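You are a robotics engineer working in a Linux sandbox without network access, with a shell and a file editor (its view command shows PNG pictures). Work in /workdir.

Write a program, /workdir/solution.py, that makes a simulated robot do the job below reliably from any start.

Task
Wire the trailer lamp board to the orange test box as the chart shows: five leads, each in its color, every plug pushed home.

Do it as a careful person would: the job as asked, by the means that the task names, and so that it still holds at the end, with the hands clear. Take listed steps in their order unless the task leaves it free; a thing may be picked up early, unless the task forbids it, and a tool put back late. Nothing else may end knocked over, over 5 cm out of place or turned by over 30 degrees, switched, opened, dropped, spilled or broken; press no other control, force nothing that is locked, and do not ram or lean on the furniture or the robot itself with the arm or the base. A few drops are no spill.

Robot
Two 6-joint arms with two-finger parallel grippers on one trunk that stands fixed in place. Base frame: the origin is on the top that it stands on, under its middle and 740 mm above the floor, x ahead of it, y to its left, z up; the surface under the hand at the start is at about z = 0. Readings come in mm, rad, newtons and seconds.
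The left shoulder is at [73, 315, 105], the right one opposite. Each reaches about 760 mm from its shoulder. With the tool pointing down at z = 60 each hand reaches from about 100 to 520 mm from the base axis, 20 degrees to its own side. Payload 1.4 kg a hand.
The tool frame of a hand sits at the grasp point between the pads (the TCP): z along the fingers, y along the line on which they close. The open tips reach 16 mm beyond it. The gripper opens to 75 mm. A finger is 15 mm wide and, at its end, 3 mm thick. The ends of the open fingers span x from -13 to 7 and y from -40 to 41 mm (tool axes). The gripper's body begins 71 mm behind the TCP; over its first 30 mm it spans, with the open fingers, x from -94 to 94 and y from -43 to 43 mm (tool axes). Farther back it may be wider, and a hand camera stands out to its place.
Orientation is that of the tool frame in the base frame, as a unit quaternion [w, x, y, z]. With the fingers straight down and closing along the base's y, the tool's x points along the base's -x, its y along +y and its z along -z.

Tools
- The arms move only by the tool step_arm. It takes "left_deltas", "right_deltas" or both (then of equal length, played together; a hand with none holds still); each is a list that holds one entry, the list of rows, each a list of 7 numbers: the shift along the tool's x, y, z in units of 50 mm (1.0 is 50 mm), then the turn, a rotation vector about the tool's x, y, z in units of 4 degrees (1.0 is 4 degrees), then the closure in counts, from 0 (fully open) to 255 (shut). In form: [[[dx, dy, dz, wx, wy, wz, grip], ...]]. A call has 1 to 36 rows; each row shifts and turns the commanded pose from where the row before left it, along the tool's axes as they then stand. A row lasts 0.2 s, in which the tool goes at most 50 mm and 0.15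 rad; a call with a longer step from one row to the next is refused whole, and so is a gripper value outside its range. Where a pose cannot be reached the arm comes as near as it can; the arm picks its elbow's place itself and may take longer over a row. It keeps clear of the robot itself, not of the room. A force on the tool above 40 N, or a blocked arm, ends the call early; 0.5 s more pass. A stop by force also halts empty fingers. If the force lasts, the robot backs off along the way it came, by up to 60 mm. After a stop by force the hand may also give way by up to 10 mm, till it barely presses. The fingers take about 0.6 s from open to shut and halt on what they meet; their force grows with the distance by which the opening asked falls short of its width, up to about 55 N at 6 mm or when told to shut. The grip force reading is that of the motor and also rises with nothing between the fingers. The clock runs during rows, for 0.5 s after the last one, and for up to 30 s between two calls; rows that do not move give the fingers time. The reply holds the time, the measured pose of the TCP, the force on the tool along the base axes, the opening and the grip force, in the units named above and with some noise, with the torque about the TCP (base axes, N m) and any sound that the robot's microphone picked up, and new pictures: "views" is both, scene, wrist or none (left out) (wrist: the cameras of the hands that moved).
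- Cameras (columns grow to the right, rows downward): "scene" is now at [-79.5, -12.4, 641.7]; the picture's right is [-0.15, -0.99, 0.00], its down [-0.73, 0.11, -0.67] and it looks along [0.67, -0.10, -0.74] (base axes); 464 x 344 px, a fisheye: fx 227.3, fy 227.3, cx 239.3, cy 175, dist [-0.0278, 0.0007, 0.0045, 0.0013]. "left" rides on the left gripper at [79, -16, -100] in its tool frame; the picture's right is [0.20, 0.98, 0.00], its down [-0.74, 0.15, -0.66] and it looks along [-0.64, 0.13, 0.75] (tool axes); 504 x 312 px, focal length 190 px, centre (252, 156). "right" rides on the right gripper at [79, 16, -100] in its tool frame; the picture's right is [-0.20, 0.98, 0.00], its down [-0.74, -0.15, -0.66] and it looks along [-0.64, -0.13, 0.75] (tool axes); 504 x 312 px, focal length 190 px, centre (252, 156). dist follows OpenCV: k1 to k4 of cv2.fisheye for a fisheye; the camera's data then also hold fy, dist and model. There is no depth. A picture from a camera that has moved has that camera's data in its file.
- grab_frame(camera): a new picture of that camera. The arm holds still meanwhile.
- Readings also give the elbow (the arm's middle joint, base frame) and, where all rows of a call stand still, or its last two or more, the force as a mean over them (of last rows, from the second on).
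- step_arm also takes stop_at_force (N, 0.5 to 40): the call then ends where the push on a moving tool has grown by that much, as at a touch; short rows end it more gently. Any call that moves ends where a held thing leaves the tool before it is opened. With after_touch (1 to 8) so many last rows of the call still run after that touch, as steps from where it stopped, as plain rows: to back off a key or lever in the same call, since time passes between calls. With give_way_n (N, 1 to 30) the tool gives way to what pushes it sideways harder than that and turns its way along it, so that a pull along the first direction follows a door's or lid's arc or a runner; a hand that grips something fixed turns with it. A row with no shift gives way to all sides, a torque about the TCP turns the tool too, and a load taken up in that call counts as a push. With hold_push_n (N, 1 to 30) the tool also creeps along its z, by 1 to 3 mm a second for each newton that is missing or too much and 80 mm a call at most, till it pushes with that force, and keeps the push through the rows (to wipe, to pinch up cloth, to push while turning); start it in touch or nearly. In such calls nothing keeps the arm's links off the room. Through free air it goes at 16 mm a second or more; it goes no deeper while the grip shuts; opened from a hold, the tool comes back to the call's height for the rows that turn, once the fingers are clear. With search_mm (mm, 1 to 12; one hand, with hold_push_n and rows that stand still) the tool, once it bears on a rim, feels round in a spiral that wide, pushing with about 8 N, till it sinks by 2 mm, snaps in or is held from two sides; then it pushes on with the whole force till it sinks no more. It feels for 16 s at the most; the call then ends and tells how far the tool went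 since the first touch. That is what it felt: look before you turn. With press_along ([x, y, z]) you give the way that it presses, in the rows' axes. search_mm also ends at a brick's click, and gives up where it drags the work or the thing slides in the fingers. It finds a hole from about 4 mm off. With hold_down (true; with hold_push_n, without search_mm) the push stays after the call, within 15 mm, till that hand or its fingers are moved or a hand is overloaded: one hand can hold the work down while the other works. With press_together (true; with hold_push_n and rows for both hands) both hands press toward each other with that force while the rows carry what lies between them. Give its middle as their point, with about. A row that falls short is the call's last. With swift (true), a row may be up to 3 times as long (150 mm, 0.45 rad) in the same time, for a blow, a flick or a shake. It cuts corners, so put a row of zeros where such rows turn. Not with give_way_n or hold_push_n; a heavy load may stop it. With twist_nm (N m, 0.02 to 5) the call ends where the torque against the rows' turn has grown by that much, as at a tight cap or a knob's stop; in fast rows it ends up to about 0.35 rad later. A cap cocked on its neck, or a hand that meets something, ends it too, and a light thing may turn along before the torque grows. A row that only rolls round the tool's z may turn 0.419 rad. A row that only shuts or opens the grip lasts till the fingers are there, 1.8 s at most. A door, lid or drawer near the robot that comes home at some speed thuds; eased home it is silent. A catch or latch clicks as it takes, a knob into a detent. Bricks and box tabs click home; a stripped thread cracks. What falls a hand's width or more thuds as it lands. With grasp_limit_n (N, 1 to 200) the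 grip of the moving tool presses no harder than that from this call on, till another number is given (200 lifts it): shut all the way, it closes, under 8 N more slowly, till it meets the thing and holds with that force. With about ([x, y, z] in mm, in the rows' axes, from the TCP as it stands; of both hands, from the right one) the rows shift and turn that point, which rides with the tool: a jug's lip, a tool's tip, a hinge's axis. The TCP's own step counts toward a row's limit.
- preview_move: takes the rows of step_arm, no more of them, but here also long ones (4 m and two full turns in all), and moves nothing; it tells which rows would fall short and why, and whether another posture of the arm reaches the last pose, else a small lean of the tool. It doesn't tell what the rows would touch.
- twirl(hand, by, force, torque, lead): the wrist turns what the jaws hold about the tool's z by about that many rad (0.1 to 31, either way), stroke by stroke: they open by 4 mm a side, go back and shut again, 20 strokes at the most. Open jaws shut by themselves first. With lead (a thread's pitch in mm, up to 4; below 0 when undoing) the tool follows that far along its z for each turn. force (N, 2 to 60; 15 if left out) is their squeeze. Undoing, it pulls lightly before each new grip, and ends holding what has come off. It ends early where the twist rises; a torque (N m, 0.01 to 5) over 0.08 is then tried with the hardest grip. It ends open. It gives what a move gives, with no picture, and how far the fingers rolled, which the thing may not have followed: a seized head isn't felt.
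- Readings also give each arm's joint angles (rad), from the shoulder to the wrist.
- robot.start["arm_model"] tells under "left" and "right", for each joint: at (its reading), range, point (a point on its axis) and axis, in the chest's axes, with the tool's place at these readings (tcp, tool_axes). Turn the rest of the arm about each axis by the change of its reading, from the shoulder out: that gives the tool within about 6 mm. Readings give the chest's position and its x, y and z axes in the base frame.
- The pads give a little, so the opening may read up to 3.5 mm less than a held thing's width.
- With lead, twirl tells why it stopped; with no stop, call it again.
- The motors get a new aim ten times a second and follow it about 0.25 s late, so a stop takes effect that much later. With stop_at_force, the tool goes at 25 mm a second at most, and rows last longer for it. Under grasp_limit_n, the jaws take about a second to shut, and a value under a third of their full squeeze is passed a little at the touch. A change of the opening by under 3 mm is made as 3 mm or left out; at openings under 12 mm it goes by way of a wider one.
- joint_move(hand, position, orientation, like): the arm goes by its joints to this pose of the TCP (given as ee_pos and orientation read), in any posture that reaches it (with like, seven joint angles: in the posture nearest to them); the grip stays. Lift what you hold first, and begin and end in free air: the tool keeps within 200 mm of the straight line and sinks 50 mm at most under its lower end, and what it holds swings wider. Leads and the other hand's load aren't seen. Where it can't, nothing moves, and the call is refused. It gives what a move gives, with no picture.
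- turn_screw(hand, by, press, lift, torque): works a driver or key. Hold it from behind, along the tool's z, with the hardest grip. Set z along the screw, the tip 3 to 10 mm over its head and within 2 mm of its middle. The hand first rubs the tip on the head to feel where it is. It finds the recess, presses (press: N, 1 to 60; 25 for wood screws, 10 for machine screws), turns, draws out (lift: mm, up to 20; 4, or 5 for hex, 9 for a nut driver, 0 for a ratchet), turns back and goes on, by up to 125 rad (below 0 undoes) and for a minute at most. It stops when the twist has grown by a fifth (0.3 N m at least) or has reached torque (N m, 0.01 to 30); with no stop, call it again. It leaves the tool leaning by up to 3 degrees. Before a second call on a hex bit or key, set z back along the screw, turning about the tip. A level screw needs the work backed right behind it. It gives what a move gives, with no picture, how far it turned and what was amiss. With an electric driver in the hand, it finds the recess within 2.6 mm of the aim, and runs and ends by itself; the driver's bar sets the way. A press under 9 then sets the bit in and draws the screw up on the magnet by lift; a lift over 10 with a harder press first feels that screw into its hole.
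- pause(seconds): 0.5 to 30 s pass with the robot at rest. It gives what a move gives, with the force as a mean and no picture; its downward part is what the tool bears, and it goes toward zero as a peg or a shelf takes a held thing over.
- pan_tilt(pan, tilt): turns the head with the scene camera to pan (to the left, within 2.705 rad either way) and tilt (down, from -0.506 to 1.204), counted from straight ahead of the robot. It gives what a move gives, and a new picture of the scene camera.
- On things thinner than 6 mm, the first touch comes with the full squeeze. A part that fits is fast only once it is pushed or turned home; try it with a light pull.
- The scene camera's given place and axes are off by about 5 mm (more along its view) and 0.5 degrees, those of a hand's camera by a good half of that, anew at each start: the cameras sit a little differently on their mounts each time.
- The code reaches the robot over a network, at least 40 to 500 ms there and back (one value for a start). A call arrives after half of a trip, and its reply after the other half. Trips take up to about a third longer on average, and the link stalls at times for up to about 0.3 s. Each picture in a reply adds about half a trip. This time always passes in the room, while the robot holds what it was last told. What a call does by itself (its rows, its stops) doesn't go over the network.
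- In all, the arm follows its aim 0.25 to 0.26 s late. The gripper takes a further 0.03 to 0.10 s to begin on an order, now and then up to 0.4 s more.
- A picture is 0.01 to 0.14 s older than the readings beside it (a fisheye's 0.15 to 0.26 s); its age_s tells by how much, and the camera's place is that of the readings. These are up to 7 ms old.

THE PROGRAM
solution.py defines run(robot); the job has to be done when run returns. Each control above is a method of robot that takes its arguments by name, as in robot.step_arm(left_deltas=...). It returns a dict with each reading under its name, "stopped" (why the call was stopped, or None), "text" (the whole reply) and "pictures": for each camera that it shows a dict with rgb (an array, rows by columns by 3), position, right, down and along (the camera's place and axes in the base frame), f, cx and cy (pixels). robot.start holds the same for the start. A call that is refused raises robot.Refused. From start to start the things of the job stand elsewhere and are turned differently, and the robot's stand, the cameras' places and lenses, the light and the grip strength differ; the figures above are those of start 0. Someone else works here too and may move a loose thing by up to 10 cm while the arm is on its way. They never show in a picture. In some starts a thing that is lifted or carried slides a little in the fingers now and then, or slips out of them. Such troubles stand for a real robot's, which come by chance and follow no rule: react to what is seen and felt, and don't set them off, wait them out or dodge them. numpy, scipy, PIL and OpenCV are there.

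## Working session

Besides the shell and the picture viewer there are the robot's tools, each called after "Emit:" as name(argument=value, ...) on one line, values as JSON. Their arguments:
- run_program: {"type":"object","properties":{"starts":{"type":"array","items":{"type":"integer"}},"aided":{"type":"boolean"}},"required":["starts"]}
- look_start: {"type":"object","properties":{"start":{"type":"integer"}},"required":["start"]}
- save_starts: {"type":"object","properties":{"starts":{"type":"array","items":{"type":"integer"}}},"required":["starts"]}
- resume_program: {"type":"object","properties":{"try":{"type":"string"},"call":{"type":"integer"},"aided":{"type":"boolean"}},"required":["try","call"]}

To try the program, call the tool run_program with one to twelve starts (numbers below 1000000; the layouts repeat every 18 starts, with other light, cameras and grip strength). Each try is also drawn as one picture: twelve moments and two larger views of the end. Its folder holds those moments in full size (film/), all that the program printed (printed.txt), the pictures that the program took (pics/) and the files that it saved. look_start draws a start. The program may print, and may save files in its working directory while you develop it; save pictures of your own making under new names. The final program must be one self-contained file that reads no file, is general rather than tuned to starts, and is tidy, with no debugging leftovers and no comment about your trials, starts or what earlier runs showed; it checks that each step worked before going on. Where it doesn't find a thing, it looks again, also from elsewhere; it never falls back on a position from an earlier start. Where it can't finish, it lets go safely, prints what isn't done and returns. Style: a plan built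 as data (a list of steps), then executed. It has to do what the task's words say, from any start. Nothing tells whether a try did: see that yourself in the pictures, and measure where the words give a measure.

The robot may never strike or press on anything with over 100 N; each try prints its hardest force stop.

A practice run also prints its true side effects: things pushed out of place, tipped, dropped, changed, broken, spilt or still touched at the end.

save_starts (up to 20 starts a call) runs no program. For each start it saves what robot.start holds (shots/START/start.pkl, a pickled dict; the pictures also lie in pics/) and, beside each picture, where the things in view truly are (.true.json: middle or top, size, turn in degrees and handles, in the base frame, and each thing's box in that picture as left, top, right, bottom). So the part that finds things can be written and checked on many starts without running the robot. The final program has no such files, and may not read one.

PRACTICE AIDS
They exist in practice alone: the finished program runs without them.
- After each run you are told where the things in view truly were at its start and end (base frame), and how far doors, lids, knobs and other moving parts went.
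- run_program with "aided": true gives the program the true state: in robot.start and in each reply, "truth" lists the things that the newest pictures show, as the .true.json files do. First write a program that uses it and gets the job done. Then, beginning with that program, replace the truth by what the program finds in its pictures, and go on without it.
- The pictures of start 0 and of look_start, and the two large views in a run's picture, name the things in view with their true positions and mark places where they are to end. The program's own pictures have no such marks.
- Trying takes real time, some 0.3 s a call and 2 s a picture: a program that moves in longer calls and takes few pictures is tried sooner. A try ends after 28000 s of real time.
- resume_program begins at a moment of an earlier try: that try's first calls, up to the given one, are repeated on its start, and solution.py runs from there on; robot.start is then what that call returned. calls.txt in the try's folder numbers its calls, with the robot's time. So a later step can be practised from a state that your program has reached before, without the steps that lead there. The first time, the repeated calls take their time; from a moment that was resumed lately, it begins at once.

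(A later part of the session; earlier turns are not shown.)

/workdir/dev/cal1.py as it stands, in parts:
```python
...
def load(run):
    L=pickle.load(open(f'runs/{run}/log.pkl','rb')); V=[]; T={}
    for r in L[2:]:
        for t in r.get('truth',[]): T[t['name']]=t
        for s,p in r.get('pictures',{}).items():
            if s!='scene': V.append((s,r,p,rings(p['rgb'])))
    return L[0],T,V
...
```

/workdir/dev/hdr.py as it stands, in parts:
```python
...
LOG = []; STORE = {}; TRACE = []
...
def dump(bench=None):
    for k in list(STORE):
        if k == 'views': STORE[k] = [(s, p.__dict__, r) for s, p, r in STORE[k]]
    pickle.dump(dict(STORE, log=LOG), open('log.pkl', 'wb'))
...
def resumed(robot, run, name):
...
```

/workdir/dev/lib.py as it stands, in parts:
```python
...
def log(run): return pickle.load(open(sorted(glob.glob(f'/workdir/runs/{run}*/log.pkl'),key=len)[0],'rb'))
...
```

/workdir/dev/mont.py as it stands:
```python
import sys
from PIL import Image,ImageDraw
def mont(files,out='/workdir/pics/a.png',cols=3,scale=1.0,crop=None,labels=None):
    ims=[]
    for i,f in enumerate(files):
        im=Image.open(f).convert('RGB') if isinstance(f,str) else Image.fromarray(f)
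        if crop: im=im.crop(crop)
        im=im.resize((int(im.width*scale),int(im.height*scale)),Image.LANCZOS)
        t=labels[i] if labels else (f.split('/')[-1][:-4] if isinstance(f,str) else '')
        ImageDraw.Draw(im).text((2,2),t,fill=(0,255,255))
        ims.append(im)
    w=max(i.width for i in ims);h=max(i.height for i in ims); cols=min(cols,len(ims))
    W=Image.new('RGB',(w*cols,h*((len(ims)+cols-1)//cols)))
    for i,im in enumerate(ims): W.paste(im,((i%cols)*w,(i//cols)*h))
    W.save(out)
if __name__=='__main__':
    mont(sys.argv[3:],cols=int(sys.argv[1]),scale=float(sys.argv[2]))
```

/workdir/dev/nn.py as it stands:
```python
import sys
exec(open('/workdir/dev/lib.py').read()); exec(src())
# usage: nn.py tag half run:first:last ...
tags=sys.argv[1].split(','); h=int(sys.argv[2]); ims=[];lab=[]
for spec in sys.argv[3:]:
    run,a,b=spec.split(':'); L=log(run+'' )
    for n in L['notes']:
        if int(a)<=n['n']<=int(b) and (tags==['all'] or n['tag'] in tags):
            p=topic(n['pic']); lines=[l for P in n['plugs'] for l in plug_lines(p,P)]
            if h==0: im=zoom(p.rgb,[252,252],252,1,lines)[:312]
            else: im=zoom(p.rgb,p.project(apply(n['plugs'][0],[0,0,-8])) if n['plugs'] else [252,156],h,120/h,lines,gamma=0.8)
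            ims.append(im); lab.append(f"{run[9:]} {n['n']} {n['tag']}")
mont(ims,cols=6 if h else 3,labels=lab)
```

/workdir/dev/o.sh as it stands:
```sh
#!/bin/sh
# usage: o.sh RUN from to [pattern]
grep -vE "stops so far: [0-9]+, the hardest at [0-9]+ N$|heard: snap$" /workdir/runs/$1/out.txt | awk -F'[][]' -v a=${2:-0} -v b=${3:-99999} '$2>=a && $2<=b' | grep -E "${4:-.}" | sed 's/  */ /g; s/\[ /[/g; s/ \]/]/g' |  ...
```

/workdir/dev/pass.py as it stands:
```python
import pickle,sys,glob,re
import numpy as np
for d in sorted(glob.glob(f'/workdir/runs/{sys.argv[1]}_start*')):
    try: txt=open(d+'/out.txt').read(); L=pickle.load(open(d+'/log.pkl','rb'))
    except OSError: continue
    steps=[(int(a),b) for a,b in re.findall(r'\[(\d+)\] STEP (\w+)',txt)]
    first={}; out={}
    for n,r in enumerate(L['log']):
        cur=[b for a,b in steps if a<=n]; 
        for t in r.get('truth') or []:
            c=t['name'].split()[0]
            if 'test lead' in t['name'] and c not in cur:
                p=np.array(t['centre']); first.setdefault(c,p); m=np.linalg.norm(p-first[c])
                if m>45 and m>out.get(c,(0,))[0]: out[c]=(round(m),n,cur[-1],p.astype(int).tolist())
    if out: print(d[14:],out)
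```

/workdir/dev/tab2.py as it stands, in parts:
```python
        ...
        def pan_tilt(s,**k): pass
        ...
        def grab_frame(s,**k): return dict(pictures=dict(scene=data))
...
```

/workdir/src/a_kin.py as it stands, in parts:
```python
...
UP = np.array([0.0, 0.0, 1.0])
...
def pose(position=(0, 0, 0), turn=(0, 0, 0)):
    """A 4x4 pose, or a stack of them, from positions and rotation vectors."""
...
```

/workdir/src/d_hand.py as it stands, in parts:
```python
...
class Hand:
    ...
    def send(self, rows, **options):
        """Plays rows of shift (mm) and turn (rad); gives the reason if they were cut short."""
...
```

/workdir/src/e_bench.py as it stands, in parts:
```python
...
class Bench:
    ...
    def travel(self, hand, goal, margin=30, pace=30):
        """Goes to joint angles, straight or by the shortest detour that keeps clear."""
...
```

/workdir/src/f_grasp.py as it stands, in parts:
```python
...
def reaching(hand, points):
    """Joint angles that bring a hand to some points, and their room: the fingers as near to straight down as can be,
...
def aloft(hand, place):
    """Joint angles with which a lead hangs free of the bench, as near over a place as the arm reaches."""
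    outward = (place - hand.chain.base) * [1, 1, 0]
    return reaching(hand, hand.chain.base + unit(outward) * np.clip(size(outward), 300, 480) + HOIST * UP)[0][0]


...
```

```bash
cd /workdir; sed -i 's/if .test lead. in t\[.name.\] and c not in cur:/if "test lead" in t["name"] and cur and c not in cur:/' dev/pass.py; python3 dev/pass.py '02[4-7]'; W=190 dev/o.sh 027_start22 280 302; python3 - <<'E'
import pickle
L=pickle.load(open('/workdir/runs/027_start22/log.pkl','rb'))
for n in range(288,305):
    r=L['log'][n]; print(n,r['call'],r.get('right_ee_pos'),r.get('right_opening'),r.get('left_ee_pos'),[(t['name'][6:10],t['centre'],t.get('tilt')) for t in r.get('truth') or [] if t['name'].startswith('green')])
E
```

```text
024_start1 {'yellow': (891, 441, 'white', [240, -200, 3])}
026_start12 {'blue': (119, 640, 'yellow', [398, 461, 2])}
026_start13 {'green': (58, 248, 'brown', [471, -322, 2]), 'blue': (61, 1103, 'yellow', [645, 498, 4])}
026_start6 {'yellow': (97, 675, 'white', [292, 648, 5])}
027_start19 {'yellow': (700, 375, 'white', [490, -2, 250])}
027_start24 {'yellow': (63, 366, 'white', [339, 651, 2])}
027_start31 {'blue': (64, 521, 'yellow', [620, 474, 2])}
[281] STEP green (None, 'pin', 1) hand_over 638
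[281] meet -121 cost [6.3 5.9 6.7 8.1] [213. -24. 183.] roll 99.0 pin [0.8 -0.5 -0.4] giver [-0.4 0.8 -0.5] taker [0.4 -0.7 -0.6]
[288] seen 0.66 [-2.4 -2.9 4.7] [6.4 31.7 -0.]
[288] TROUBLE the green plug has turned in the right hand 
[296] STEP green (None, 'pin', 1) hand_over 691
[296] meet -89 cost [5.7 4.6 4.6 4.8] [216. -87. 181.] roll 93.0 pin [0.6 -0.3 -0.7] giver [-0.1 0.9 -0.5] taker [0.2 -0.4 -0.9]
[299] robot: step_arm heard: thud | stopped in row 19 (right hand): the held thing left the tool; the commanded pose is now the measured one
[300] TROUBLE the left arm was stopped: stopped in row 19 (right hand): the held thing left the tool; the commanded pose is now the measured one 
288 step_arm [218.8, -35.5, 186.1] 2.0 [189.5, 36.5, 201.7] [('test', [254.0, -5.0, 126.0], None), ('bull', [282.0, 40.0, 60.0], 0), ('bull', [204.0, -23.0, 187.0], 38)]
289 step_arm [218.8, -35.5, 186.1] 2.0 [189.5, 36.5, 201.6] [('test', [254.0, -5.0, 126.0], None), ('bull', [282.0, 40.0, 60.0], 0), ('bull', [204.0, -23.0, 187.0], 38)]
290 step_arm [218.7, -35.5, 186.1] 2.0 [189.4, 36.4, 201.6] [('test', [255.0, -6.0, 126.0], None), ('bull', [282.0, 40.0, 60.0], 0), ('bull', [204.0, -23.0, 187.0], 38)]
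291 step_arm [218.7, -35.5, 186.0] 2.0 [169.8, 67.0, 228.3] [('test', [255.0, -6.0, 125.0], None), ('bull', [282.0, 40.0, 60.0], 0), ('bull', [204.0, -23.0, 187.0], 38)]
292 step_arm [218.6, -35.5, 185.9] 2.0 [151.0, 96.1, 255.0] [('test', [255.0, -6.0, 125.0], None), ('bull', [282.0, 40.0, 60.0], 0), ('bull', [204.0, -23.0, 187.0], 38)]
293 step_arm [218.4, -35.5, 185.7] 1.7 [266.8, 237.8, 212.3] [('test', [255.0, -6.0, 125.0], None), ('bull', [282.0, 40.0, 60.0], 0), ('bull', [204.0, -23.0, 186.0], 38)]
294 step_arm [218.0, -35.4, 185.3] 1.7 [253.1, 392.0, 187.3] [('test', [255.0, -6.0, 125.0], None), ('bull', [282.0, 40.0, 60.0], 0), ('bull', [203.0, -23.0, 186.0], 38)]
295 step_arm [217.9, -35.4, 185.2] 1.7 [234.3, 434.6, 182.9] [('test', [255.0, -6.0, 125.0], None), ('bull', [282.0, 40.0, 60.0], 0), ('bull', [203.0, -23.0, 186.0], 38)]
296 step_arm [214.5, -97.4, 190.4] 1.7 [234.1, 434.9, 183.2] [('test', [266.0, -32.0, 133.0], None), ('bull', [282.0, 40.0, 60.0], 0), ('bull', [204.0, -77.0, 189.0], 42)]
297 step_arm [214.5, -97.4, 190.4] 1.7 [234.0, 435.1, 183.3] [('test', [266.0, -32.0, 133.0], None), ('bull', [282.0, 40.0, 60.0], 0), ('bull', [204.0, -78.0, 189.0], 42)]
298 step_arm [214.3, -97.3, 190.2] 0.0 [334.5, 267.3, 201.0] [('test', [277.0, -23.0, 62.0], None), ('bull', [282.0, 40.0, 60.0], 0), ('bull', [155.0, -45.0, 7.0], 90)]
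299 joint_move [214.3, -97.3, 190.2] 0.0 [334.5, 267.5, 201.0] [('test', [277.0, -23.0, 62.0], None), ('bull', [282.0, 40.0, 60.0], 0), ('bull', [155.0, -45.0, 7.0], 90)]
300 step_arm [214.3, -97.3, 190.2] 0.0 [334.5, 267.5, 201.0] [('test', [277.0, -23.0, 62.0], None), ('bull', [282.0, 40.0, 60.0], 0), ('bull', [155.0, -45.0, 7.0], 90)]
301 step_arm [214.3, -97.3, 190.2] 0.0 [334.5, 267.5, 201.0] [('test', [277.0, -23.0, 62.0], None), ('bull', [282.0, 40.0, 60.0], 0), ('bull', [155.0, -45.0, 7.0], 90)]
302 step_arm [214.3, -97.3, 190.2] 0.0 [334.5, 267.6, 201.0] [('test', [277.0, -23.0, 62.0], None), ('bull', [282.0, 40.0, 60.0], 0), ('bull', [155.0, -45.0, 7.0], 90)]
303 step_arm [214.3, -97.3, 190.2] 0.0 [312.4, 268.2, 239.5] [('test', [277.0, -23.0, 62.0], None), ('bull', [282.0, 40.0, 60.0], 0), ('bull', [155.0, -45.0, 7.0], 90)]
304 step_arm [214.3, -97.3, 190.2] 0.0 [327.8, 289.4, 229.1] [('test', [277.0, -23.0, 62.0], None), ('bull', [282.0, 40.0, 60.0], 0), ('bull', [155.0, -45.0, 7.0], 90)]
```

```bash
cd /workdir; cat mk.sh; cat dev/g9.py | head -30; cat dev/ed.py; mkdir -p old/src_027; cp src/*.py old/src_027/; sed -n 370,378p runs/027_start19/calls.txt | cut -c1-150
cat > dev/k1.py <<'E'
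def run(robot):
    try:
        b = resumed(robot, '027_start19', 's373'); h = b.left
        b.robot.pan_tilt(pan=0.95, tilt=0.65)
        def tell(tag):
            r = b.robot.grab_frame(camera='scene'); STORE.setdefault('peeks', []).append((len(LOG), tag, r['pictures']['scene']['rgb']))
            print(tag, h.pose[:3, 3].round(), h.opening, [(t['name'][0] + t['name'].split()[1][0], list(map(int, t['centre']))) for t in r['truth'] if t['name'][:3] in ('whi', 'yel')])
        b.travel(h, aloft(h, np.array([400, 600, 0.])), pace=22); tell('up')
        def shake(way, n, rows=1, **k):
            v = np.r_[h.pose[:3, :3].T @ way, 0, 0, 0]
            h.send([v] * rows + ([-v] * 2 * rows + [v] * 2 * rows) * n + [-v] * rows + [0 * v] * 8, **k)
        shake(np.array([0, 0, 40.]), 3); tell('bob40')
        shake(np.array([25, -25, 0.]), 3); tell('side')
        shake(np.array([25, 25, 0.]), 3); tell('radial')
        v = np.r_[h.pose[:3, :3].T @ [0, 0, 100.], 0, 0, 0]
        h.send([v, 0 * v, -v, 0 * v] * 4 + [0 * v] * 8, swift=True); tell('swift')
    except Exception: print(traceback.format_exc())
    finally: dump()
E
./mk.sh dev/k1.py
```

```text
#!/bin/sh
cd /workdir; cat src/*.py dev/hdr.py "$@" > solution.py; python -m py_compile solution.py
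def run(robot):
    try:
        bench=Bench(Spy(robot))
        calibrate(bench); survey_leads(bench); save(bench,'cal')
        order=list(dict.fromkeys(s[0] for s in make_plan(bench)))
        for colour in (order[0],order[2]):
            bench.colour=colour
            for _ in range(4):
                try:
                    if not bench.left.kind and not bench.right.kind: take_lead(bench)
                    if bench.right.kind=='pin': hand_over(bench)
                except Trouble as t: say('TROUBLE',t); take_stock(bench)
                if bench.left.kind: break
            h=bench.left
            for par in [(60,230,200),(150,230,200),(0,180,240),(100,280,150)]*2:
                LAY.update(zip(('back','span','low'),par))
                try: lay_out(bench,h)
                except Trouble as t: say('TROUBLE',t); continue
                bench.robot.pause(seconds=3)
                tr=[t for t in bench.robot.grab_frame(camera='scene')['truth'] if t['name']==colour+' bullet plug' and t['centre'][2]<60]
                spot,way=STORE['lay']; side=np.cross(UP,way)
                say('LAID',h.kind,par,[(round((t['centre']-spot)@way),round((t['centre']-spot)@side),t['centre'][2],t['tilt'],round((t['yaw']+90-np.degrees(np.arctan2(-way[1],-way[0]))+180)%360-180)) for t in tr])
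            bench.travel(h,reaching(h,np.array([150,600,60.]))[0][0]); release(bench,h)
        say('END')
    except Exception: say(traceback.format_exc())
    finally: dump()
def edit(p,*pairs):
    p='/workdir/'+p; s=open(p).read()
    for a,b in pairs:
        assert s.count(a)==1,(p,a,s.count(a))
        s=s.replace(a,b)
    open(p,'w').write(s)
def swap(p,first,nxt,text):
    p='/workdir/'+p; s=open(p).read(); a=s.index(first); b=s.index(nxt,a+1) if nxt else len(s)
    open(p,'w').write(s[:a]+text+s[b:])
370 834.8 s step_arm
371 837.4 s step_arm
372 838.5 s step_arm
373 841.5 s step_arm
374 848.5 s step_arm
375 848.6 s grab_frame
376 857.6 s step_arm
377 861.2 s step_arm
378 863.7 s pause
```

Emit:
resume_program(try="027_start19", call=373, aided=true)

```text
start 19: the program ran to its end; ended at 861 s after 14 calls; force stops 0; side effects: tw white b is still touched; picture: runs/028_start19/film.png
truly, at the start (base frame, mm): white test lead middle [458.0, 668.0, 4.0]; white bullet plug middle [332.0, 703.0, 6.0], turned 80.0 degrees; white bullet plug middle [333.0, 668.0, 6.0], turned 81.0 degrees; brown test lead middle [631.0, -245.0, 2.0]; brown bullet plug middle [504.0, -253.0, 7.0], turned 86.0 degrees; yellow test lead middle [495.0, 654.0, 5.0]; yellow bullet plug middle [369.0, 632.0, 6.0], turned 105.0 degrees; yellow bullet plug middle [379.0, 603.0, 6.0], turned 104.0 degrees; green test lead middle [449.0, -296.0, 2.0]; green bullet plug middle [324.0, -330.0, 7.0], turned 125.0 degrees; green bullet plug middle [342.0, -356.0, 7.0], turned 125.0 degrees; blue test lead middle [586.0, 607.0, 2.0]; blue bullet plug middle [470.0, 552.0, 7.0], turned 123.0 degrees; trailer lamp board middle [415.0, 142.0, 46.0], turned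 -89.0 degrees
truly, at the end (base frame, mm): white test lead middle [420.0, 607.0, 417.0]; white bullet plug middle [415.0, 613.0, 195.0], turned -1.0 degrees; white bullet plug middle [394.0, 600.0, 554.0], turned 140.0 degrees; brown test lead middle [377.0, 169.0, 69.0]; yellow test lead middle [289.0, 675.0, 3.0]; yellow bullet plug middle [407.0, 595.0, 7.0], turned -110.0 degrees; yellow bullet plug middle [400.0, 659.0, 7.0], turned -108.0 degrees; green test lead middle [365.0, 4.0, 70.0]; green bullet plug middle [400.0, -9.0, 51.0], turned 147.0 degrees; green bullet plug middle [282.0, 90.0, 60.0], turned 127.0 degrees; blue test lead middle [586.0, 607.0, 2.0]; blue bullet plug middle [470.0, 552.0, 7.0], turned 123.0 degrees
up [398. 597. 514.] 11.7 [('wt', [428, 634, 370]), ('wb', [420, 643, 153]), ('wb', [402, 608, 503]), ('yt', [458, 631, 284]), ('yb', [476, 656, 100]), ('yb', [455, 571, 243])]
bob40 [386. 586. 564.] 11.7 [('wt', [416, 628, 419]), ('wb', [414, 659, 201]), ('wb', [391, 598, 553]), ('yt', [439, 617, 330]), ('yb', [442, 633, 145]), ('yb', [447, 571, 287])]
side [390. 591. 561.] 11.7 [('wt', [393, 621, 415]), ('wb', [340, 643, 201]), ('wb', [396, 602, 551]), ('yt', [289, 675, 3]), ('yb', [407, 595, 7]), ('yb', [400, 659, 7])]
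radial [390. 591. 562.] 11.7 [('wt', [435, 608, 417]), ('wb', [450, 614, 195]), ('wb', [395, 601, 553]), ('yt', [289, 675, 3]), ('yb', [407, 595, 7]), ('yb', [400, 659, 7])]
swift [388. 589. 565.] 11.7 [('wt', [427, 605, 418]), ('wb', [432, 608, 195]), ('wb', [394, 600, 554]), ('yt', [289, 675, 3]), ('yb', [407, 595, 7]), ('yb', [400, 659, 7])]
```

```bash
cd /workdir; python3 - <<'E'
exec(open('/workdir/dev/lib.py').read())
import cv2
L=log('028_start19'); mont([cv2.resize(im[:260,110:330],None,fx=2.2,fy=2.2,interpolation=cv2.INTER_CUBIC) for n,t,im in L['peeks'][:3]],cols=3,labels=[t for n,t,im in L['peeks']])
E
cat > dev/k1.py <<'E'
def run(robot):
    try:
        k = int(open('/workdir/dev/counter').read()); open('/workdir/dev/counter', 'w').write(str(k + 1))
        rng = np.random.default_rng(k)
        b = resumed(robot, '027_start19', 's373'); h = b.left
        b.robot.pan_tilt(pan=0.95, tilt=0.65)
        def tell(tag):
            r = b.robot.grab_frame(camera='scene'); STORE.setdefault('peeks', []).append((len(LOG), tag, r['pictures']['scene']['rgb']))
            print(tag, [(t['name'][0] + t['name'].split()[1][0], list(map(int, t['centre']))) for t in r['truth'] if t['name'][:3] in ('yel',) or t['name'].startswith('white b') and t['centre'][2] < 400])
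        spot = np.array([340, 580, 0.]) + rng.uniform(-50, 50, 3) * [1, 1, 0]; print(k, spot.round())
        b.travel(h, aloft(h, spot), pace=rng.uniform(12, 25)); tell('up')
        def shake(way, n, rows=1, **k):
            v = np.r_[h.pose[:3, :3].T @ way, 0, 0, 0]
            h.send([v] * rows + ([-v] * 2 * rows + [v] * 2 * rows) * n + [-v] * rows + [0 * v] * 8, **k)
        for n in range(2):
            shake(np.array([25, -25, 0.]), 3); tell('side')
            shake(np.array([25, 25, 0.]), 3); tell('radial')
    except Exception: print(traceback.format_exc())
    finally: dump()
E
echo 1 > dev/counter; ./mk.sh dev/k1.py
```

```text
(no output)
```

View /workdir/pics/a.png

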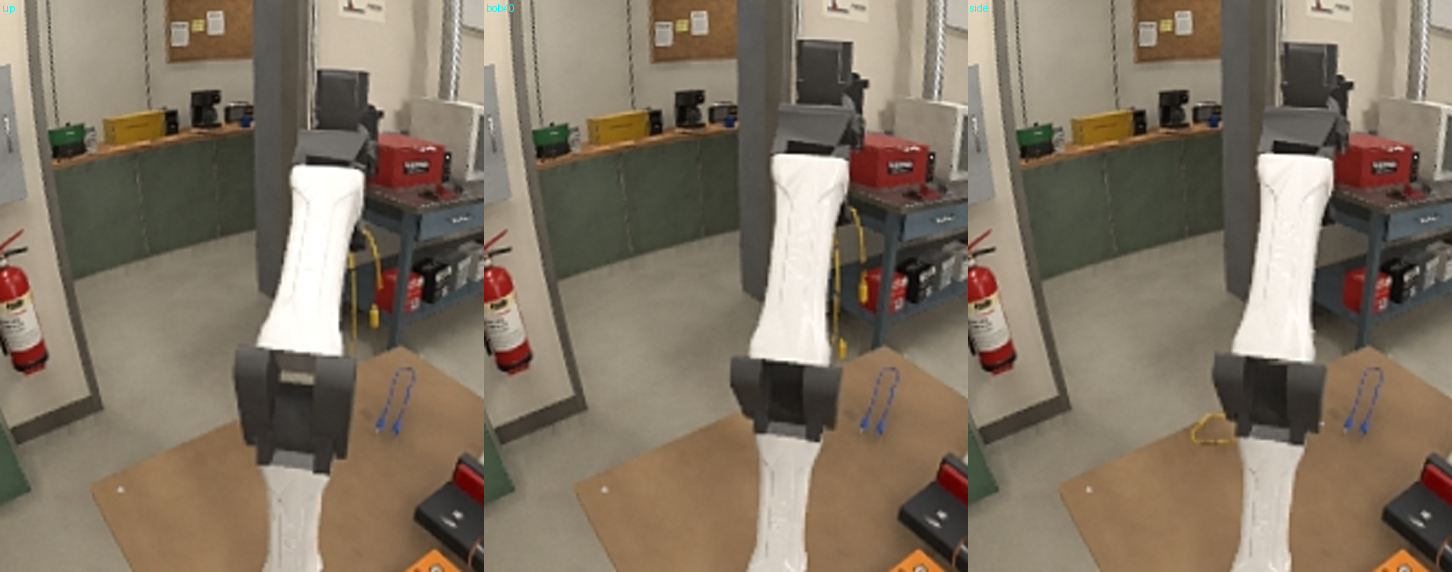

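Emit:
resume_program(try="027_start19", call=373, aided=true)

```text
start 19: the program ran to its end; ended at 870 s after 11 calls; force stops 0; side effects: tw white b is still touched; picture: runs/029_start19/film.png
truly, at the start (base frame, mm): white test lead middle [458.0, 668.0, 4.0]; white bullet plug middle [332.0, 703.0, 6.0], turned 80.0 degrees; white bullet plug middle [333.0, 668.0, 6.0], turned 81.0 degrees; brown test lead middle [631.0, -245.0, 2.0]; brown bullet plug middle [504.0, -253.0, 7.0], turned 86.0 degrees; yellow test lead middle [495.0, 654.0, 5.0]; yellow bullet plug middle [369.0, 632.0, 6.0], turned 105.0 degrees; yellow bullet plug middle [379.0, 603.0, 6.0], turned 104.0 degrees; green test lead middle [449.0, -296.0, 2.0]; green bullet plug middle [324.0, -330.0, 7.0], turned 125.0 degrees; green bullet plug middle [342.0, -356.0, 7.0], turned 125.0 degrees; blue test lead middle [586.0, 607.0, 2.0]; blue bullet plug middle [470.0, 552.0, 7.0], turned 123.0 degrees; trailer lamp board middle [415.0, 142.0, 46.0], turned -89.0 degrees
truly, at the end (base frame, mm): white test lead middle [358.0, 651.0, 370.0]; white bullet plug middle [338.0, 661.0, 149.0], turned 12.0 degrees; white bullet plug middle [339.0, 633.0, 507.0], turned 148.0 degrees; brown test lead middle [377.0, 169.0, 69.0]; yellow test lead middle [222.0, 689.0, 3.0]; yellow bullet plug middle [337.0, 583.0, 7.0], turned -122.0 degrees; yellow bullet plug middle [340.0, 735.0, 7.0], turned -86.0 degrees; green test lead middle [365.0, 4.0, 70.0]; green bullet plug middle [400.0, -9.0, 51.0], turned 147.0 degrees; green bullet plug middle [282.0, 90.0, 60.0], turned 127.0 degrees; blue test lead middle [586.0, 607.0, 2.0]; blue bullet plug middle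 [470.0, 552.0, 7.0], turned 123.0 degrees; blue bullet plug middle [488.0, 525.0, 7.0], turned 123.0 degrees
1 [341. 625.   0.]
up [('wb', [357, 691, 145]), ('yt', [375, 659, 278]), ('yb', [362, 662, 95]), ('yb', [366, 619, 235])]
side [('wb', [305, 662, 143]), ('yt', [222, 689, 3]), ('yb', [337, 583, 7]), ('yb', [340, 735, 7])]
radial [('wb', [351, 668, 149]), ('yt', [222, 689, 3]), ('yb', [337, 583, 7]), ('yb', [340, 735, 7])]
side [('wb', [355, 665, 140]), ('yt', [222, 689, 3]), ('yb', [337, 583, 7]), ('yb', [340, 735, 7])]
radial [('wb', [345, 666, 149]), ('yt', [222, 689, 3]), ('yb', [337, 583, 7]), ('yb', [340, 735, 7])]
```

```bash
cd /workdir; cat > dev/k1.py <<'E'
def run(robot):
    try:
        k = int(open('/workdir/dev/counter').read()); open('/workdir/dev/counter', 'w').write(str(k + 1))
        rng = np.random.default_rng(k)
        b = resumed(robot, '027_start19', 's373'); h = b.left
        b.robot.pan_tilt(pan=0.8, tilt=0.65)
        def tell(tag):
            r = b.robot.grab_frame(camera='scene'); STORE.setdefault('peeks', []).append((len(LOG), tag, r['pictures']['scene']['rgb']))
            print(tag, [(t['name'][0] + t['name'].split()[1][0], list(map(int, t['centre']))) for t in r['truth'] if t['name'][:3] in ('yel',) or t['name'].startswith('white b') and t['centre'][2] < 300])
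        spot = np.array([320, 530, 0.]) + rng.uniform(-25, 25, 3) * [1, 1, 0]; print(k, spot.round())
        b.travel(h, reaching(h, spot + 440 * UP)[0][0], pace=rng.uniform(15, 25)); tell('up')
        def shake(way, n, rows=1, **k):
            v = np.r_[h.pose[:3, :3].T @ way, 0, 0, 0]
            h.send([v] * rows + ([-v] * 2 * rows + [v] * 2 * rows) * n + [-v] * rows + [0 * v] * 8, **k)
        for n in range(3):
            shake(np.array([35, 0, 0.]), 3); tell('x')
    except Exception: print(traceback.format_exc())
    finally: dump()
E
./mk.sh dev/k1.py
```

```text
(no output)
```

Emit:
resume_program(try="027_start19", call=373, aided=true)

```text
start 19: the program ran to its end; ended at 866 s after 9 calls; force stops 0; side effects: tw white b is still touched; picture: runs/030_start19/film.png
truly, at the start (base frame, mm): white test lead middle [458.0, 668.0, 4.0]; white bullet plug middle [332.0, 703.0, 6.0], turned 80.0 degrees; white bullet plug middle [333.0, 668.0, 6.0], turned 81.0 degrees; brown test lead middle [631.0, -245.0, 2.0]; brown bullet plug middle [504.0, -253.0, 7.0], turned 86.0 degrees; yellow test lead middle [495.0, 654.0, 5.0]; yellow bullet plug middle [369.0, 632.0, 6.0], turned 105.0 degrees; yellow bullet plug middle [379.0, 603.0, 6.0], turned 104.0 degrees; green test lead middle [449.0, -296.0, 2.0]; green bullet plug middle [324.0, -330.0, 7.0], turned 125.0 degrees; green bullet plug middle [342.0, -356.0, 7.0], turned 125.0 degrees; blue test lead middle [586.0, 607.0, 2.0]; blue bullet plug middle [470.0, 552.0, 7.0], turned 123.0 degrees; trailer lamp board middle [415.0, 142.0, 46.0], turned -89.0 degrees
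truly, at the end (base frame, mm): white test lead middle [347.0, 559.0, 280.0]; white bullet plug middle [350.0, 582.0, 63.0], turned 47.0 degrees; white bullet plug middle [307.0, 518.0, 421.0], turned 139.0 degrees; brown test lead middle [377.0, 169.0, 69.0]; yellow test lead middle [360.0, 548.0, 200.0]; yellow bullet plug middle [357.0, 553.0, 26.0], turned 66.0 degrees; yellow bullet plug middle [334.0, 511.0, 147.0], turned 89.0 degrees; green test lead middle [365.0, 4.0, 70.0]; green bullet plug middle [400.0, -9.0, 51.0], turned 147.0 degrees; green bullet plug middle [282.0, 90.0, 60.0], turned 127.0 degrees; blue test lead middle [586.0, 607.0, 2.0]; blue bullet plug middle [470.0, 552.0, 7.0], turned 123.0 degrees; blue bullet plug middle [488.0, 525.0, 7.0], turned 123.0 degrees
2 [308. 520.   0.]
up [('wb', [366, 568, 64]), ('yt', [370, 551, 205]), ('yb', [374, 560, 26]), ('yb', [330, 502, 159])]
x [('wb', [338, 578, 68]), ('yt', [354, 552, 205]), ('yb', [357, 562, 26]), ('yb', [321, 510, 159])]
x [('wb', [346, 586, 65]), ('yt', [359, 548, 202]), ('yb', [347, 558, 26]), ('yb', [346, 497, 153])]
x [('wb', [355, 585, 63]), ('yt', [361, 546, 200]), ('yb', [357, 552, 26]), ('yb', [335, 506, 148])]
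```

Emit:
resume_program(try="027_start19", call=373, aided=true)

```text
start 19: the program ran to its end; ended at 864 s after 9 calls; force stops 0; side effects: tw white b is still touched; picture: runs/031_start19/film.png
truly, at the start (base frame, mm): white test lead middle [458.0, 668.0, 4.0]; white bullet plug middle [332.0, 703.0, 6.0], turned 80.0 degrees; white bullet plug middle [333.0, 668.0, 6.0], turned 81.0 degrees; brown test lead middle [631.0, -245.0, 2.0]; brown bullet plug middle [504.0, -253.0, 7.0], turned 86.0 degrees; yellow test lead middle [495.0, 654.0, 5.0]; yellow bullet plug middle [369.0, 632.0, 6.0], turned 105.0 degrees; yellow bullet plug middle [379.0, 603.0, 6.0], turned 104.0 degrees; green test lead middle [449.0, -296.0, 2.0]; green bullet plug middle [324.0, -330.0, 7.0], turned 125.0 degrees; green bullet plug middle [342.0, -356.0, 7.0], turned 125.0 degrees; blue test lead middle [586.0, 607.0, 2.0]; blue bullet plug middle [470.0, 552.0, 7.0], turned 123.0 degrees; trailer lamp board middle [415.0, 142.0, 46.0], turned -89.0 degrees
truly, at the end (base frame, mm): white test lead middle [323.0, 555.0, 279.0]; white bullet plug middle [314.0, 576.0, 62.0], turned 52.0 degrees; white bullet plug middle [293.0, 510.0, 424.0], turned 140.0 degrees; brown test lead middle [377.0, 169.0, 69.0]; yellow test lead middle [334.0, 547.0, 197.0]; yellow bullet plug middle [345.0, 557.0, 25.0], turned 67.0 degrees; yellow bullet plug middle [321.0, 516.0, 142.0], turned 100.0 degrees; green test lead middle [365.0, 4.0, 70.0]; green bullet plug middle [400.0, -9.0, 51.0], turned 147.0 degrees; green bullet plug middle [282.0, 90.0, 60.0], turned 127.0 degrees; blue test lead middle [586.0, 607.0, 2.0]; blue bullet plug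 middle [470.0, 552.0, 7.0], turned 123.0 degrees; blue bullet plug middle [488.0, 525.0, 7.0], turned 123.0 degrees
3 [299. 517.   0.]
up [('wb', [360, 573, 63]), ('yt', [357, 545, 204]), ('yb', [352, 573, 26]), ('yb', [323, 491, 159])]
x [('wb', [310, 574, 69]), ('yt', [337, 550, 203]), ('yb', [341, 552, 25]), ('yb', [318, 512, 154])]
x [('wb', [320, 560, 65]), ('yt', [341, 536, 201]), ('yb', [335, 548, 26]), ('yb', [320, 498, 149])]
x [('wb', [319, 581, 62]), ('yt', [337, 546, 197]), ('yb', [345, 557, 25]), ('yb', [323, 513, 143])]
```

Emit:
resume_program(try="027_start19", call=373, aided=true)

```text
start 19: the program ran to its end; ended at 866 s after 9 calls; force stops 0; side effects: tw white b is still touched; picture: runs/032_start19/film.png
truly, at the start (base frame, mm): white test lead middle [458.0, 668.0, 4.0]; white bullet plug middle [332.0, 703.0, 6.0], turned 80.0 degrees; white bullet plug middle [333.0, 668.0, 6.0], turned 81.0 degrees; brown test lead middle [631.0, -245.0, 2.0]; brown bullet plug middle [504.0, -253.0, 7.0], turned 86.0 degrees; yellow test lead middle [495.0, 654.0, 5.0]; yellow bullet plug middle [369.0, 632.0, 6.0], turned 105.0 degrees; yellow bullet plug middle [379.0, 603.0, 6.0], turned 104.0 degrees; green test lead middle [449.0, -296.0, 2.0]; green bullet plug middle [324.0, -330.0, 7.0], turned 125.0 degrees; green bullet plug middle [342.0, -356.0, 7.0], turned 125.0 degrees; blue test lead middle [586.0, 607.0, 2.0]; blue bullet plug middle [470.0, 552.0, 7.0], turned 123.0 degrees; trailer lamp board middle [415.0, 142.0, 46.0], turned -89.0 degrees
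truly, at the end (base frame, mm): white test lead middle [371.0, 565.0, 286.0]; white bullet plug middle [362.0, 583.0, 68.0], turned 44.0 degrees; white bullet plug middle [340.0, 526.0, 429.0], turned 136.0 degrees; brown test lead middle [377.0, 169.0, 69.0]; yellow test lead middle [385.0, 557.0, 202.0]; yellow bullet plug middle [393.0, 562.0, 25.0], turned 54.0 degrees; yellow bullet plug middle [376.0, 524.0, 151.0], turned 97.0 degrees; green test lead middle [365.0, 4.0, 70.0]; green bullet plug middle [400.0, -9.0, 51.0], turned 147.0 degrees; green bullet plug middle [282.0, 90.0, 60.0], turned 127.0 degrees; blue test lead middle [586.0, 607.0, 2.0]; blue bullet plug middle [470.0, 552.0, 7.0], turned 123.0 degrees; blue bullet plug middle [488.0, 525.0, 7.0], turned 123.0 degrees
4 [342. 531.   0.]
up [('wb', [371, 578, 70]), ('yt', [388, 558, 209]), ('yb', [384, 568, 26]), ('yb', [355, 507, 170])]
x [('wb', [374, 574, 72]), ('yt', [386, 552, 207]), ('yb', [378, 568, 26]), ('yb', [368, 516, 163])]
x [('wb', [352, 586, 72]), ('yt', [381, 555, 205]), ('yb', [380, 564, 26]), ('yb', [362, 516, 158])]
x [('wb', [368, 589, 69]), ('yt', [388, 555, 202]), ('yb', [394, 562, 25]), ('yb', [377, 518, 153])]
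```

```bash
cd /workdir; sed -i 's/b.travel(h, reaching(h, spot + 440 \* UP)\[0\]\[0\], pace/b.travel(h, reaching(h, spot + 540 * UP)[0][0], pace/' dev/k1.py; ./mk.sh dev/k1.py; grep -n "540" dev/k1.py
```

```text
11:        b.travel(h, reaching(h, spot + 540 * UP)[0][0], pace=rng.uniform(15, 25)); tell('up')
```

Emit:
resume_program(try="027_start19", call=373, aided=true)

```text
start 19: the program ran to its end; ended at 867 s after 10 calls; force stops 0; side effects: tw white b is still touched; picture: runs/033_start19/film.png
truly, at the start (base frame, mm): white test lead middle [458.0, 668.0, 4.0]; white bullet plug middle [332.0, 703.0, 6.0], turned 80.0 degrees; white bullet plug middle [333.0, 668.0, 6.0], turned 81.0 degrees; brown test lead middle [631.0, -245.0, 2.0]; brown bullet plug middle [504.0, -253.0, 7.0], turned 86.0 degrees; yellow test lead middle [495.0, 654.0, 5.0]; yellow bullet plug middle [369.0, 632.0, 6.0], turned 105.0 degrees; yellow bullet plug middle [379.0, 603.0, 6.0], turned 104.0 degrees; green test lead middle [449.0, -296.0, 2.0]; green bullet plug middle [324.0, -330.0, 7.0], turned 125.0 degrees; green bullet plug middle [342.0, -356.0, 7.0], turned 125.0 degrees; blue test lead middle [586.0, 607.0, 2.0]; blue bullet plug middle [470.0, 552.0, 7.0], turned 123.0 degrees; trailer lamp board middle [415.0, 142.0, 46.0], turned -89.0 degrees
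truly, at the end (base frame, mm): white test lead middle [346.0, 555.0, 389.0]; white bullet plug middle [310.0, 553.0, 169.0], turned 6.0 degrees; white bullet plug middle [338.0, 548.0, 527.0], turned 139.0 degrees; brown test lead middle [377.0, 169.0, 69.0]; yellow test lead middle [284.0, 584.0, 3.0]; yellow bullet plug middle [421.0, 544.0, 7.0], turned -89.0 degrees; yellow bullet plug middle [393.0, 607.0, 7.0], turned -91.0 degrees; green test lead middle [365.0, 4.0, 70.0]; green bullet plug middle [400.0, -9.0, 51.0], turned 147.0 degrees; green bullet plug middle [282.0, 90.0, 60.0], turned 127.0 degrees; blue test lead middle [586.0, 607.0, 2.0]; blue bullet plug middle [470.0, 552.0, 7.0], turned 123.0 degrees; blue bullet plug middle [488.0, 525.0, 6.0], turned 123.0 degrees
5 [335. 545.   0.]
up [('wb', [340, 599, 165]), ('yt', [367, 578, 297]), ('yb', [357, 594, 113]), ('yb', [344, 540, 256])]
x [('wb', [367, 591, 165]), ('yt', [386, 557, 295]), ('yb', [396, 566, 110]), ('yb', [381, 508, 256])]
x [('wb', [326, 564, 162]), ('yt', [284, 584, 3]), ('yb', [421, 544, 7]), ('yb', [393, 607, 7])]
x [('wb', [319, 553, 168]), ('yt', [284, 584, 3]), ('yb', [421, 544, 7]), ('yb', [393, 607, 7])]
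```

Emit:
resume_program(try="027_start19", call=373, aided=true)

```text
start 19: the program ran to its end; ended at 866 s after 9 calls; force stops 0; side effects: tw white b is still touched; picture: runs/034_start19/film.png
truly, at the start (base frame, mm): white test lead middle [458.0, 668.0, 4.0]; white bullet plug middle [332.0, 703.0, 6.0], turned 80.0 degrees; white bullet plug middle [333.0, 668.0, 6.0], turned 81.0 degrees; brown test lead middle [631.0, -245.0, 2.0]; brown bullet plug middle [504.0, -253.0, 7.0], turned 86.0 degrees; yellow test lead middle [495.0, 654.0, 5.0]; yellow bullet plug middle [369.0, 632.0, 6.0], turned 105.0 degrees; yellow bullet plug middle [379.0, 603.0, 6.0], turned 104.0 degrees; green test lead middle [449.0, -296.0, 2.0]; green bullet plug middle [324.0, -330.0, 7.0], turned 125.0 degrees; green bullet plug middle [342.0, -356.0, 7.0], turned 125.0 degrees; blue test lead middle [586.0, 607.0, 2.0]; blue bullet plug middle [470.0, 552.0, 7.0], turned 123.0 degrees; trailer lamp board middle [415.0, 142.0, 46.0], turned -89.0 degrees
truly, at the end (base frame, mm): white test lead middle [354.0, 530.0, 389.0]; white bullet plug middle [351.0, 533.0, 166.0], turned -5.0 degrees; white bullet plug middle [324.0, 523.0, 527.0], turned 138.0 degrees; brown test lead middle [377.0, 169.0, 69.0]; yellow test lead middle [188.0, 552.0, 4.0]; yellow bullet plug middle [254.0, 404.0, 7.0], turned -143.0 degrees; yellow bullet plug middle [314.0, 556.0, 7.0], turned -111.0 degrees; green test lead middle [365.0, 4.0, 70.0]; green bullet plug middle [400.0, -9.0, 51.0], turned 147.0 degrees; blue test lead middle [586.0, 607.0, 2.0]; blue bullet plug middle [470.0, 552.0, 7.0], turned 123.0 degrees; blue bullet plug middle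 [488.0, 525.0, 7.0], turned 123.0 degrees
6 [322. 522.   0.]
up [('wb', [347, 566, 165]), ('yt', [363, 529, 301]), ('yb', [366, 518, 117]), ('yb', [332, 497, 262])]
x [('wb', [339, 561, 173]), ('yt', [370, 541, 303]), ('yb', [388, 554, 117]), ('yb', [352, 504, 260])]
x [('wb', [371, 549, 168]), ('yt', [188, 552, 4]), ('yb', [254, 404, 7]), ('yb', [314, 556, 7])]
x [('wb', [358, 537, 167]), ('yt', [188, 552, 4]), ('yb', [254, 404, 7]), ('yb', [314, 556, 7])]
```

Emit:
resume_program(try="027_start19", call=373, aided=true)

```text
start 19: the program ran to its end; ended at 868 s after 10 calls; force stops 0; side effects: tw white b is still touched; picture: runs/035_start19/film.png
truly, at the start (base frame, mm): white test lead middle [458.0, 668.0, 4.0]; white bullet plug middle [332.0, 703.0, 6.0], turned 80.0 degrees; white bullet plug middle [333.0, 668.0, 6.0], turned 81.0 degrees; brown test lead middle [631.0, -245.0, 2.0]; brown bullet plug middle [504.0, -253.0, 7.0], turned 86.0 degrees; yellow test lead middle [495.0, 654.0, 5.0]; yellow bullet plug middle [369.0, 632.0, 6.0], turned 105.0 degrees; yellow bullet plug middle [379.0, 603.0, 6.0], turned 104.0 degrees; green test lead middle [449.0, -296.0, 2.0]; green bullet plug middle [324.0, -330.0, 7.0], turned 125.0 degrees; green bullet plug middle [342.0, -356.0, 7.0], turned 125.0 degrees; blue test lead middle [586.0, 607.0, 2.0]; blue bullet plug middle [470.0, 552.0, 7.0], turned 123.0 degrees; trailer lamp board middle [415.0, 142.0, 46.0], turned -89.0 degrees
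truly, at the end (base frame, mm): white test lead middle [355.0, 566.0, 389.0]; white bullet plug middle [347.0, 575.0, 167.0], turned 5.0 degrees; white bullet plug middle [329.0, 553.0, 527.0], turned 141.0 degrees; brown test lead middle [377.0, 169.0, 69.0]; yellow test lead middle [262.0, 656.0, 3.0]; yellow bullet plug middle [298.0, 509.0, 7.0], turned -155.0 degrees; yellow bullet plug middle [351.0, 591.0, 7.0], turned -140.0 degrees; green test lead middle [365.0, 4.0, 70.0]; green bullet plug middle [400.0, -9.0, 51.0], turned 147.0 degrees; green bullet plug middle [282.0, 90.0, 60.0], turned 127.0 degrees; blue test lead middle [586.0, 607.0, 2.0]; blue bullet plug middle [470.0, 552.0, 7.0], turned 123.0 degrees; blue bullet plug middle [488.0, 525.0, 7.0], turned 123.0 degrees
7 [326. 550.   0.]
up [('wb', [345, 610, 164]), ('yt', [371, 585, 296]), ('yb', [373, 608, 112]), ('yb', [354, 536, 255])]
x [('wb', [351, 600, 169]), ('yt', [382, 578, 299]), ('yb', [397, 606, 114]), ('yb', [384, 523, 257])]
x [('wb', [351, 588, 159]), ('yt', [366, 583, 184]), ('yb', [405, 563, 36]), ('yb', [433, 550, 119])]
x [('wb', [354, 577, 167]), ('yt', [262, 656, 3]), ('yb', [298, 509, 7]), ('yb', [351, 591, 7])]
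```

```bash
cd /workdir; W=150 dev/o.sh 027_start27 395 470 "STEP|TROUBLE|seen|hold|closed|socket|sunk|top" | tail -22; echo; W=150 dev/o.sh 027_start26 815 912 "STEP|TROUBLE|seen|hold|closed|socket|sunk|top|pushed" | head -24; python3 dev/nn.py take,hold,touch,hover 60 027_start27:375:428 027_start26:820:865
```

```text
[396] seen 0.76 [0. 0.8 0.2]
[409] closed 2.0
[410] STEP white ('back', 'pin', 0) insert 1063
[417] peek top [288. 241. 174.] lean 25.0 [([403, 37, 143], 94), ([283, 236, 168], 0)]
[418] socket [-0.8 1.2] 1.0 1
[420] socket [0.9 0.3] 1.0 0
[422] socket [-0.4 -0.7] 1.0 0
[426] sunk 7.5 aside [0. 5.] miss [16.2 -4.5] 0.86 [0.1 -1.2 8.8]
[429] sunk 3.0 aside [0. 5.] miss [-6.3 -3.6] 1.0 [-0.3 -0.3 12.2]
[433] sunk 2.4 aside [0. -0.] miss [2.3 1.5] 1.0 [-1. -0.6 9.3]
[437] sunk 2.6 aside [0. -0.] miss [-0.5 -2.] 1.0 [1.4 1.6 10.]
[443] sunk 2.4 aside [0. -0.] miss [-1. 1.] 1.0 [-0.5 0.5 12.4]
[447] sunk 2.9 aside [0. -0.] miss [1.9 0.6] 1.0 [-0.4 1.7 10.7]
[450] sunk 2.9 aside [-0.6 0.] miss [1.2 0.6] 1.0 [-0.1 -0.1 9.1]
[453] sunk 2.4 aside [-0.5 -0.] miss [0.5 -0.4] 1.0 [-0.7 0.6 13.4]
[458] sunk 2.4 aside [2.8 0.5] miss [-5.7 -2.1] 1.0 [0.2 2.1 13.4]
[462] sunk 2.6 aside [0.5 -0.5] miss [0.9 1.7] 1.0 [-3.3 2.1 12.2]
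[466] sunk 2.7 aside [0.1 -0.6] miss [0.7 0.5] 1.0 [1. 1.8 9.5]

[819] STEP blue (None, 'pin', 1) hand_over 2175
[826] seen 0.6 [-0.3 -1.3 3.4] [0. 0.6 -0.]
[828] seen 0.56 [-0.2 -1.7 3.2] [-0.3 0.3 -0.]
[833] closed 12.1
[836] hold left score 0.56 off [3.4 1.2 2.2] angle [26.4 26.4] 11.7
[838] STEP blue ('back', None, 1) insert 2221
[841] peek top [391. 206. 156.] lean 25.0 [([388, 205, 147], 7), ([282, 40, 61], 0)]
[842] socket [5.6 -0.7] 1.0 1
[844] socket [1.4 0.8] 1.0 0
[846] socket [-0.1 -0.2] 0.94 0
[855] sunk 4.4 aside [0. 5.] miss [7. -3.3] 0.67 [0.4 -1.1 8.5]
[864] sunk 1.6 aside [-0. 0.] miss [-3.3 -2.1] 0.92 [1.8 1.1 9.3]
[868] sunk 2.6 aside [0. -0.] miss [0.9 -0.] 0.81 [-1.9 2.2 11.1]
[877] sunk 2.8 aside [-0. 0.] miss [1.7 -0.1] 0.83 [2.9 0.2 8.4]
[881] sunk 2.5 aside [0. 0.] miss [1.2 0.8] 0.83 [1.2 0.1 9.]
[885] sunk 3.4 aside [0.4 -0.1] miss [-4.4 -0.1] 0.83 [-0.7 -0.1 9.9]
[894] sunk 5.4 aside [-1.6 0.4] miss [6.5 0.6] 0.64 [2.5 -1.2 6.2]
[895] pushed 8 [0. 0.] False [10.7 -3.9 -12.2] [2. 0.2 11.4]
[896] pushed 14 [0. 0.] False [13.1 -5.2 -20.1] [-0.1 1.4 11.9]
[897] pushed 15 [0. 3.] False [7.7 -2.7 -21.3] [-4. 0.2 18.2]
[898] pushed 15 [-0. -3.] False [12.8 -4.7 -20.8] [0. -0.2 20.3]
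[899] pushed 15 [3. 0.] False [9.7 -2.6 -21.3] [-1.6 1.3 19.5]
[900] pushed 15 [-3. 0.] False [8.9 -5.6 -20.3] [-1.8 -1.1 13.8]
[901] pushed 20 [0. 0.] False [5.9 -2.4 -27.7] [0.8 0.2 27.]
```

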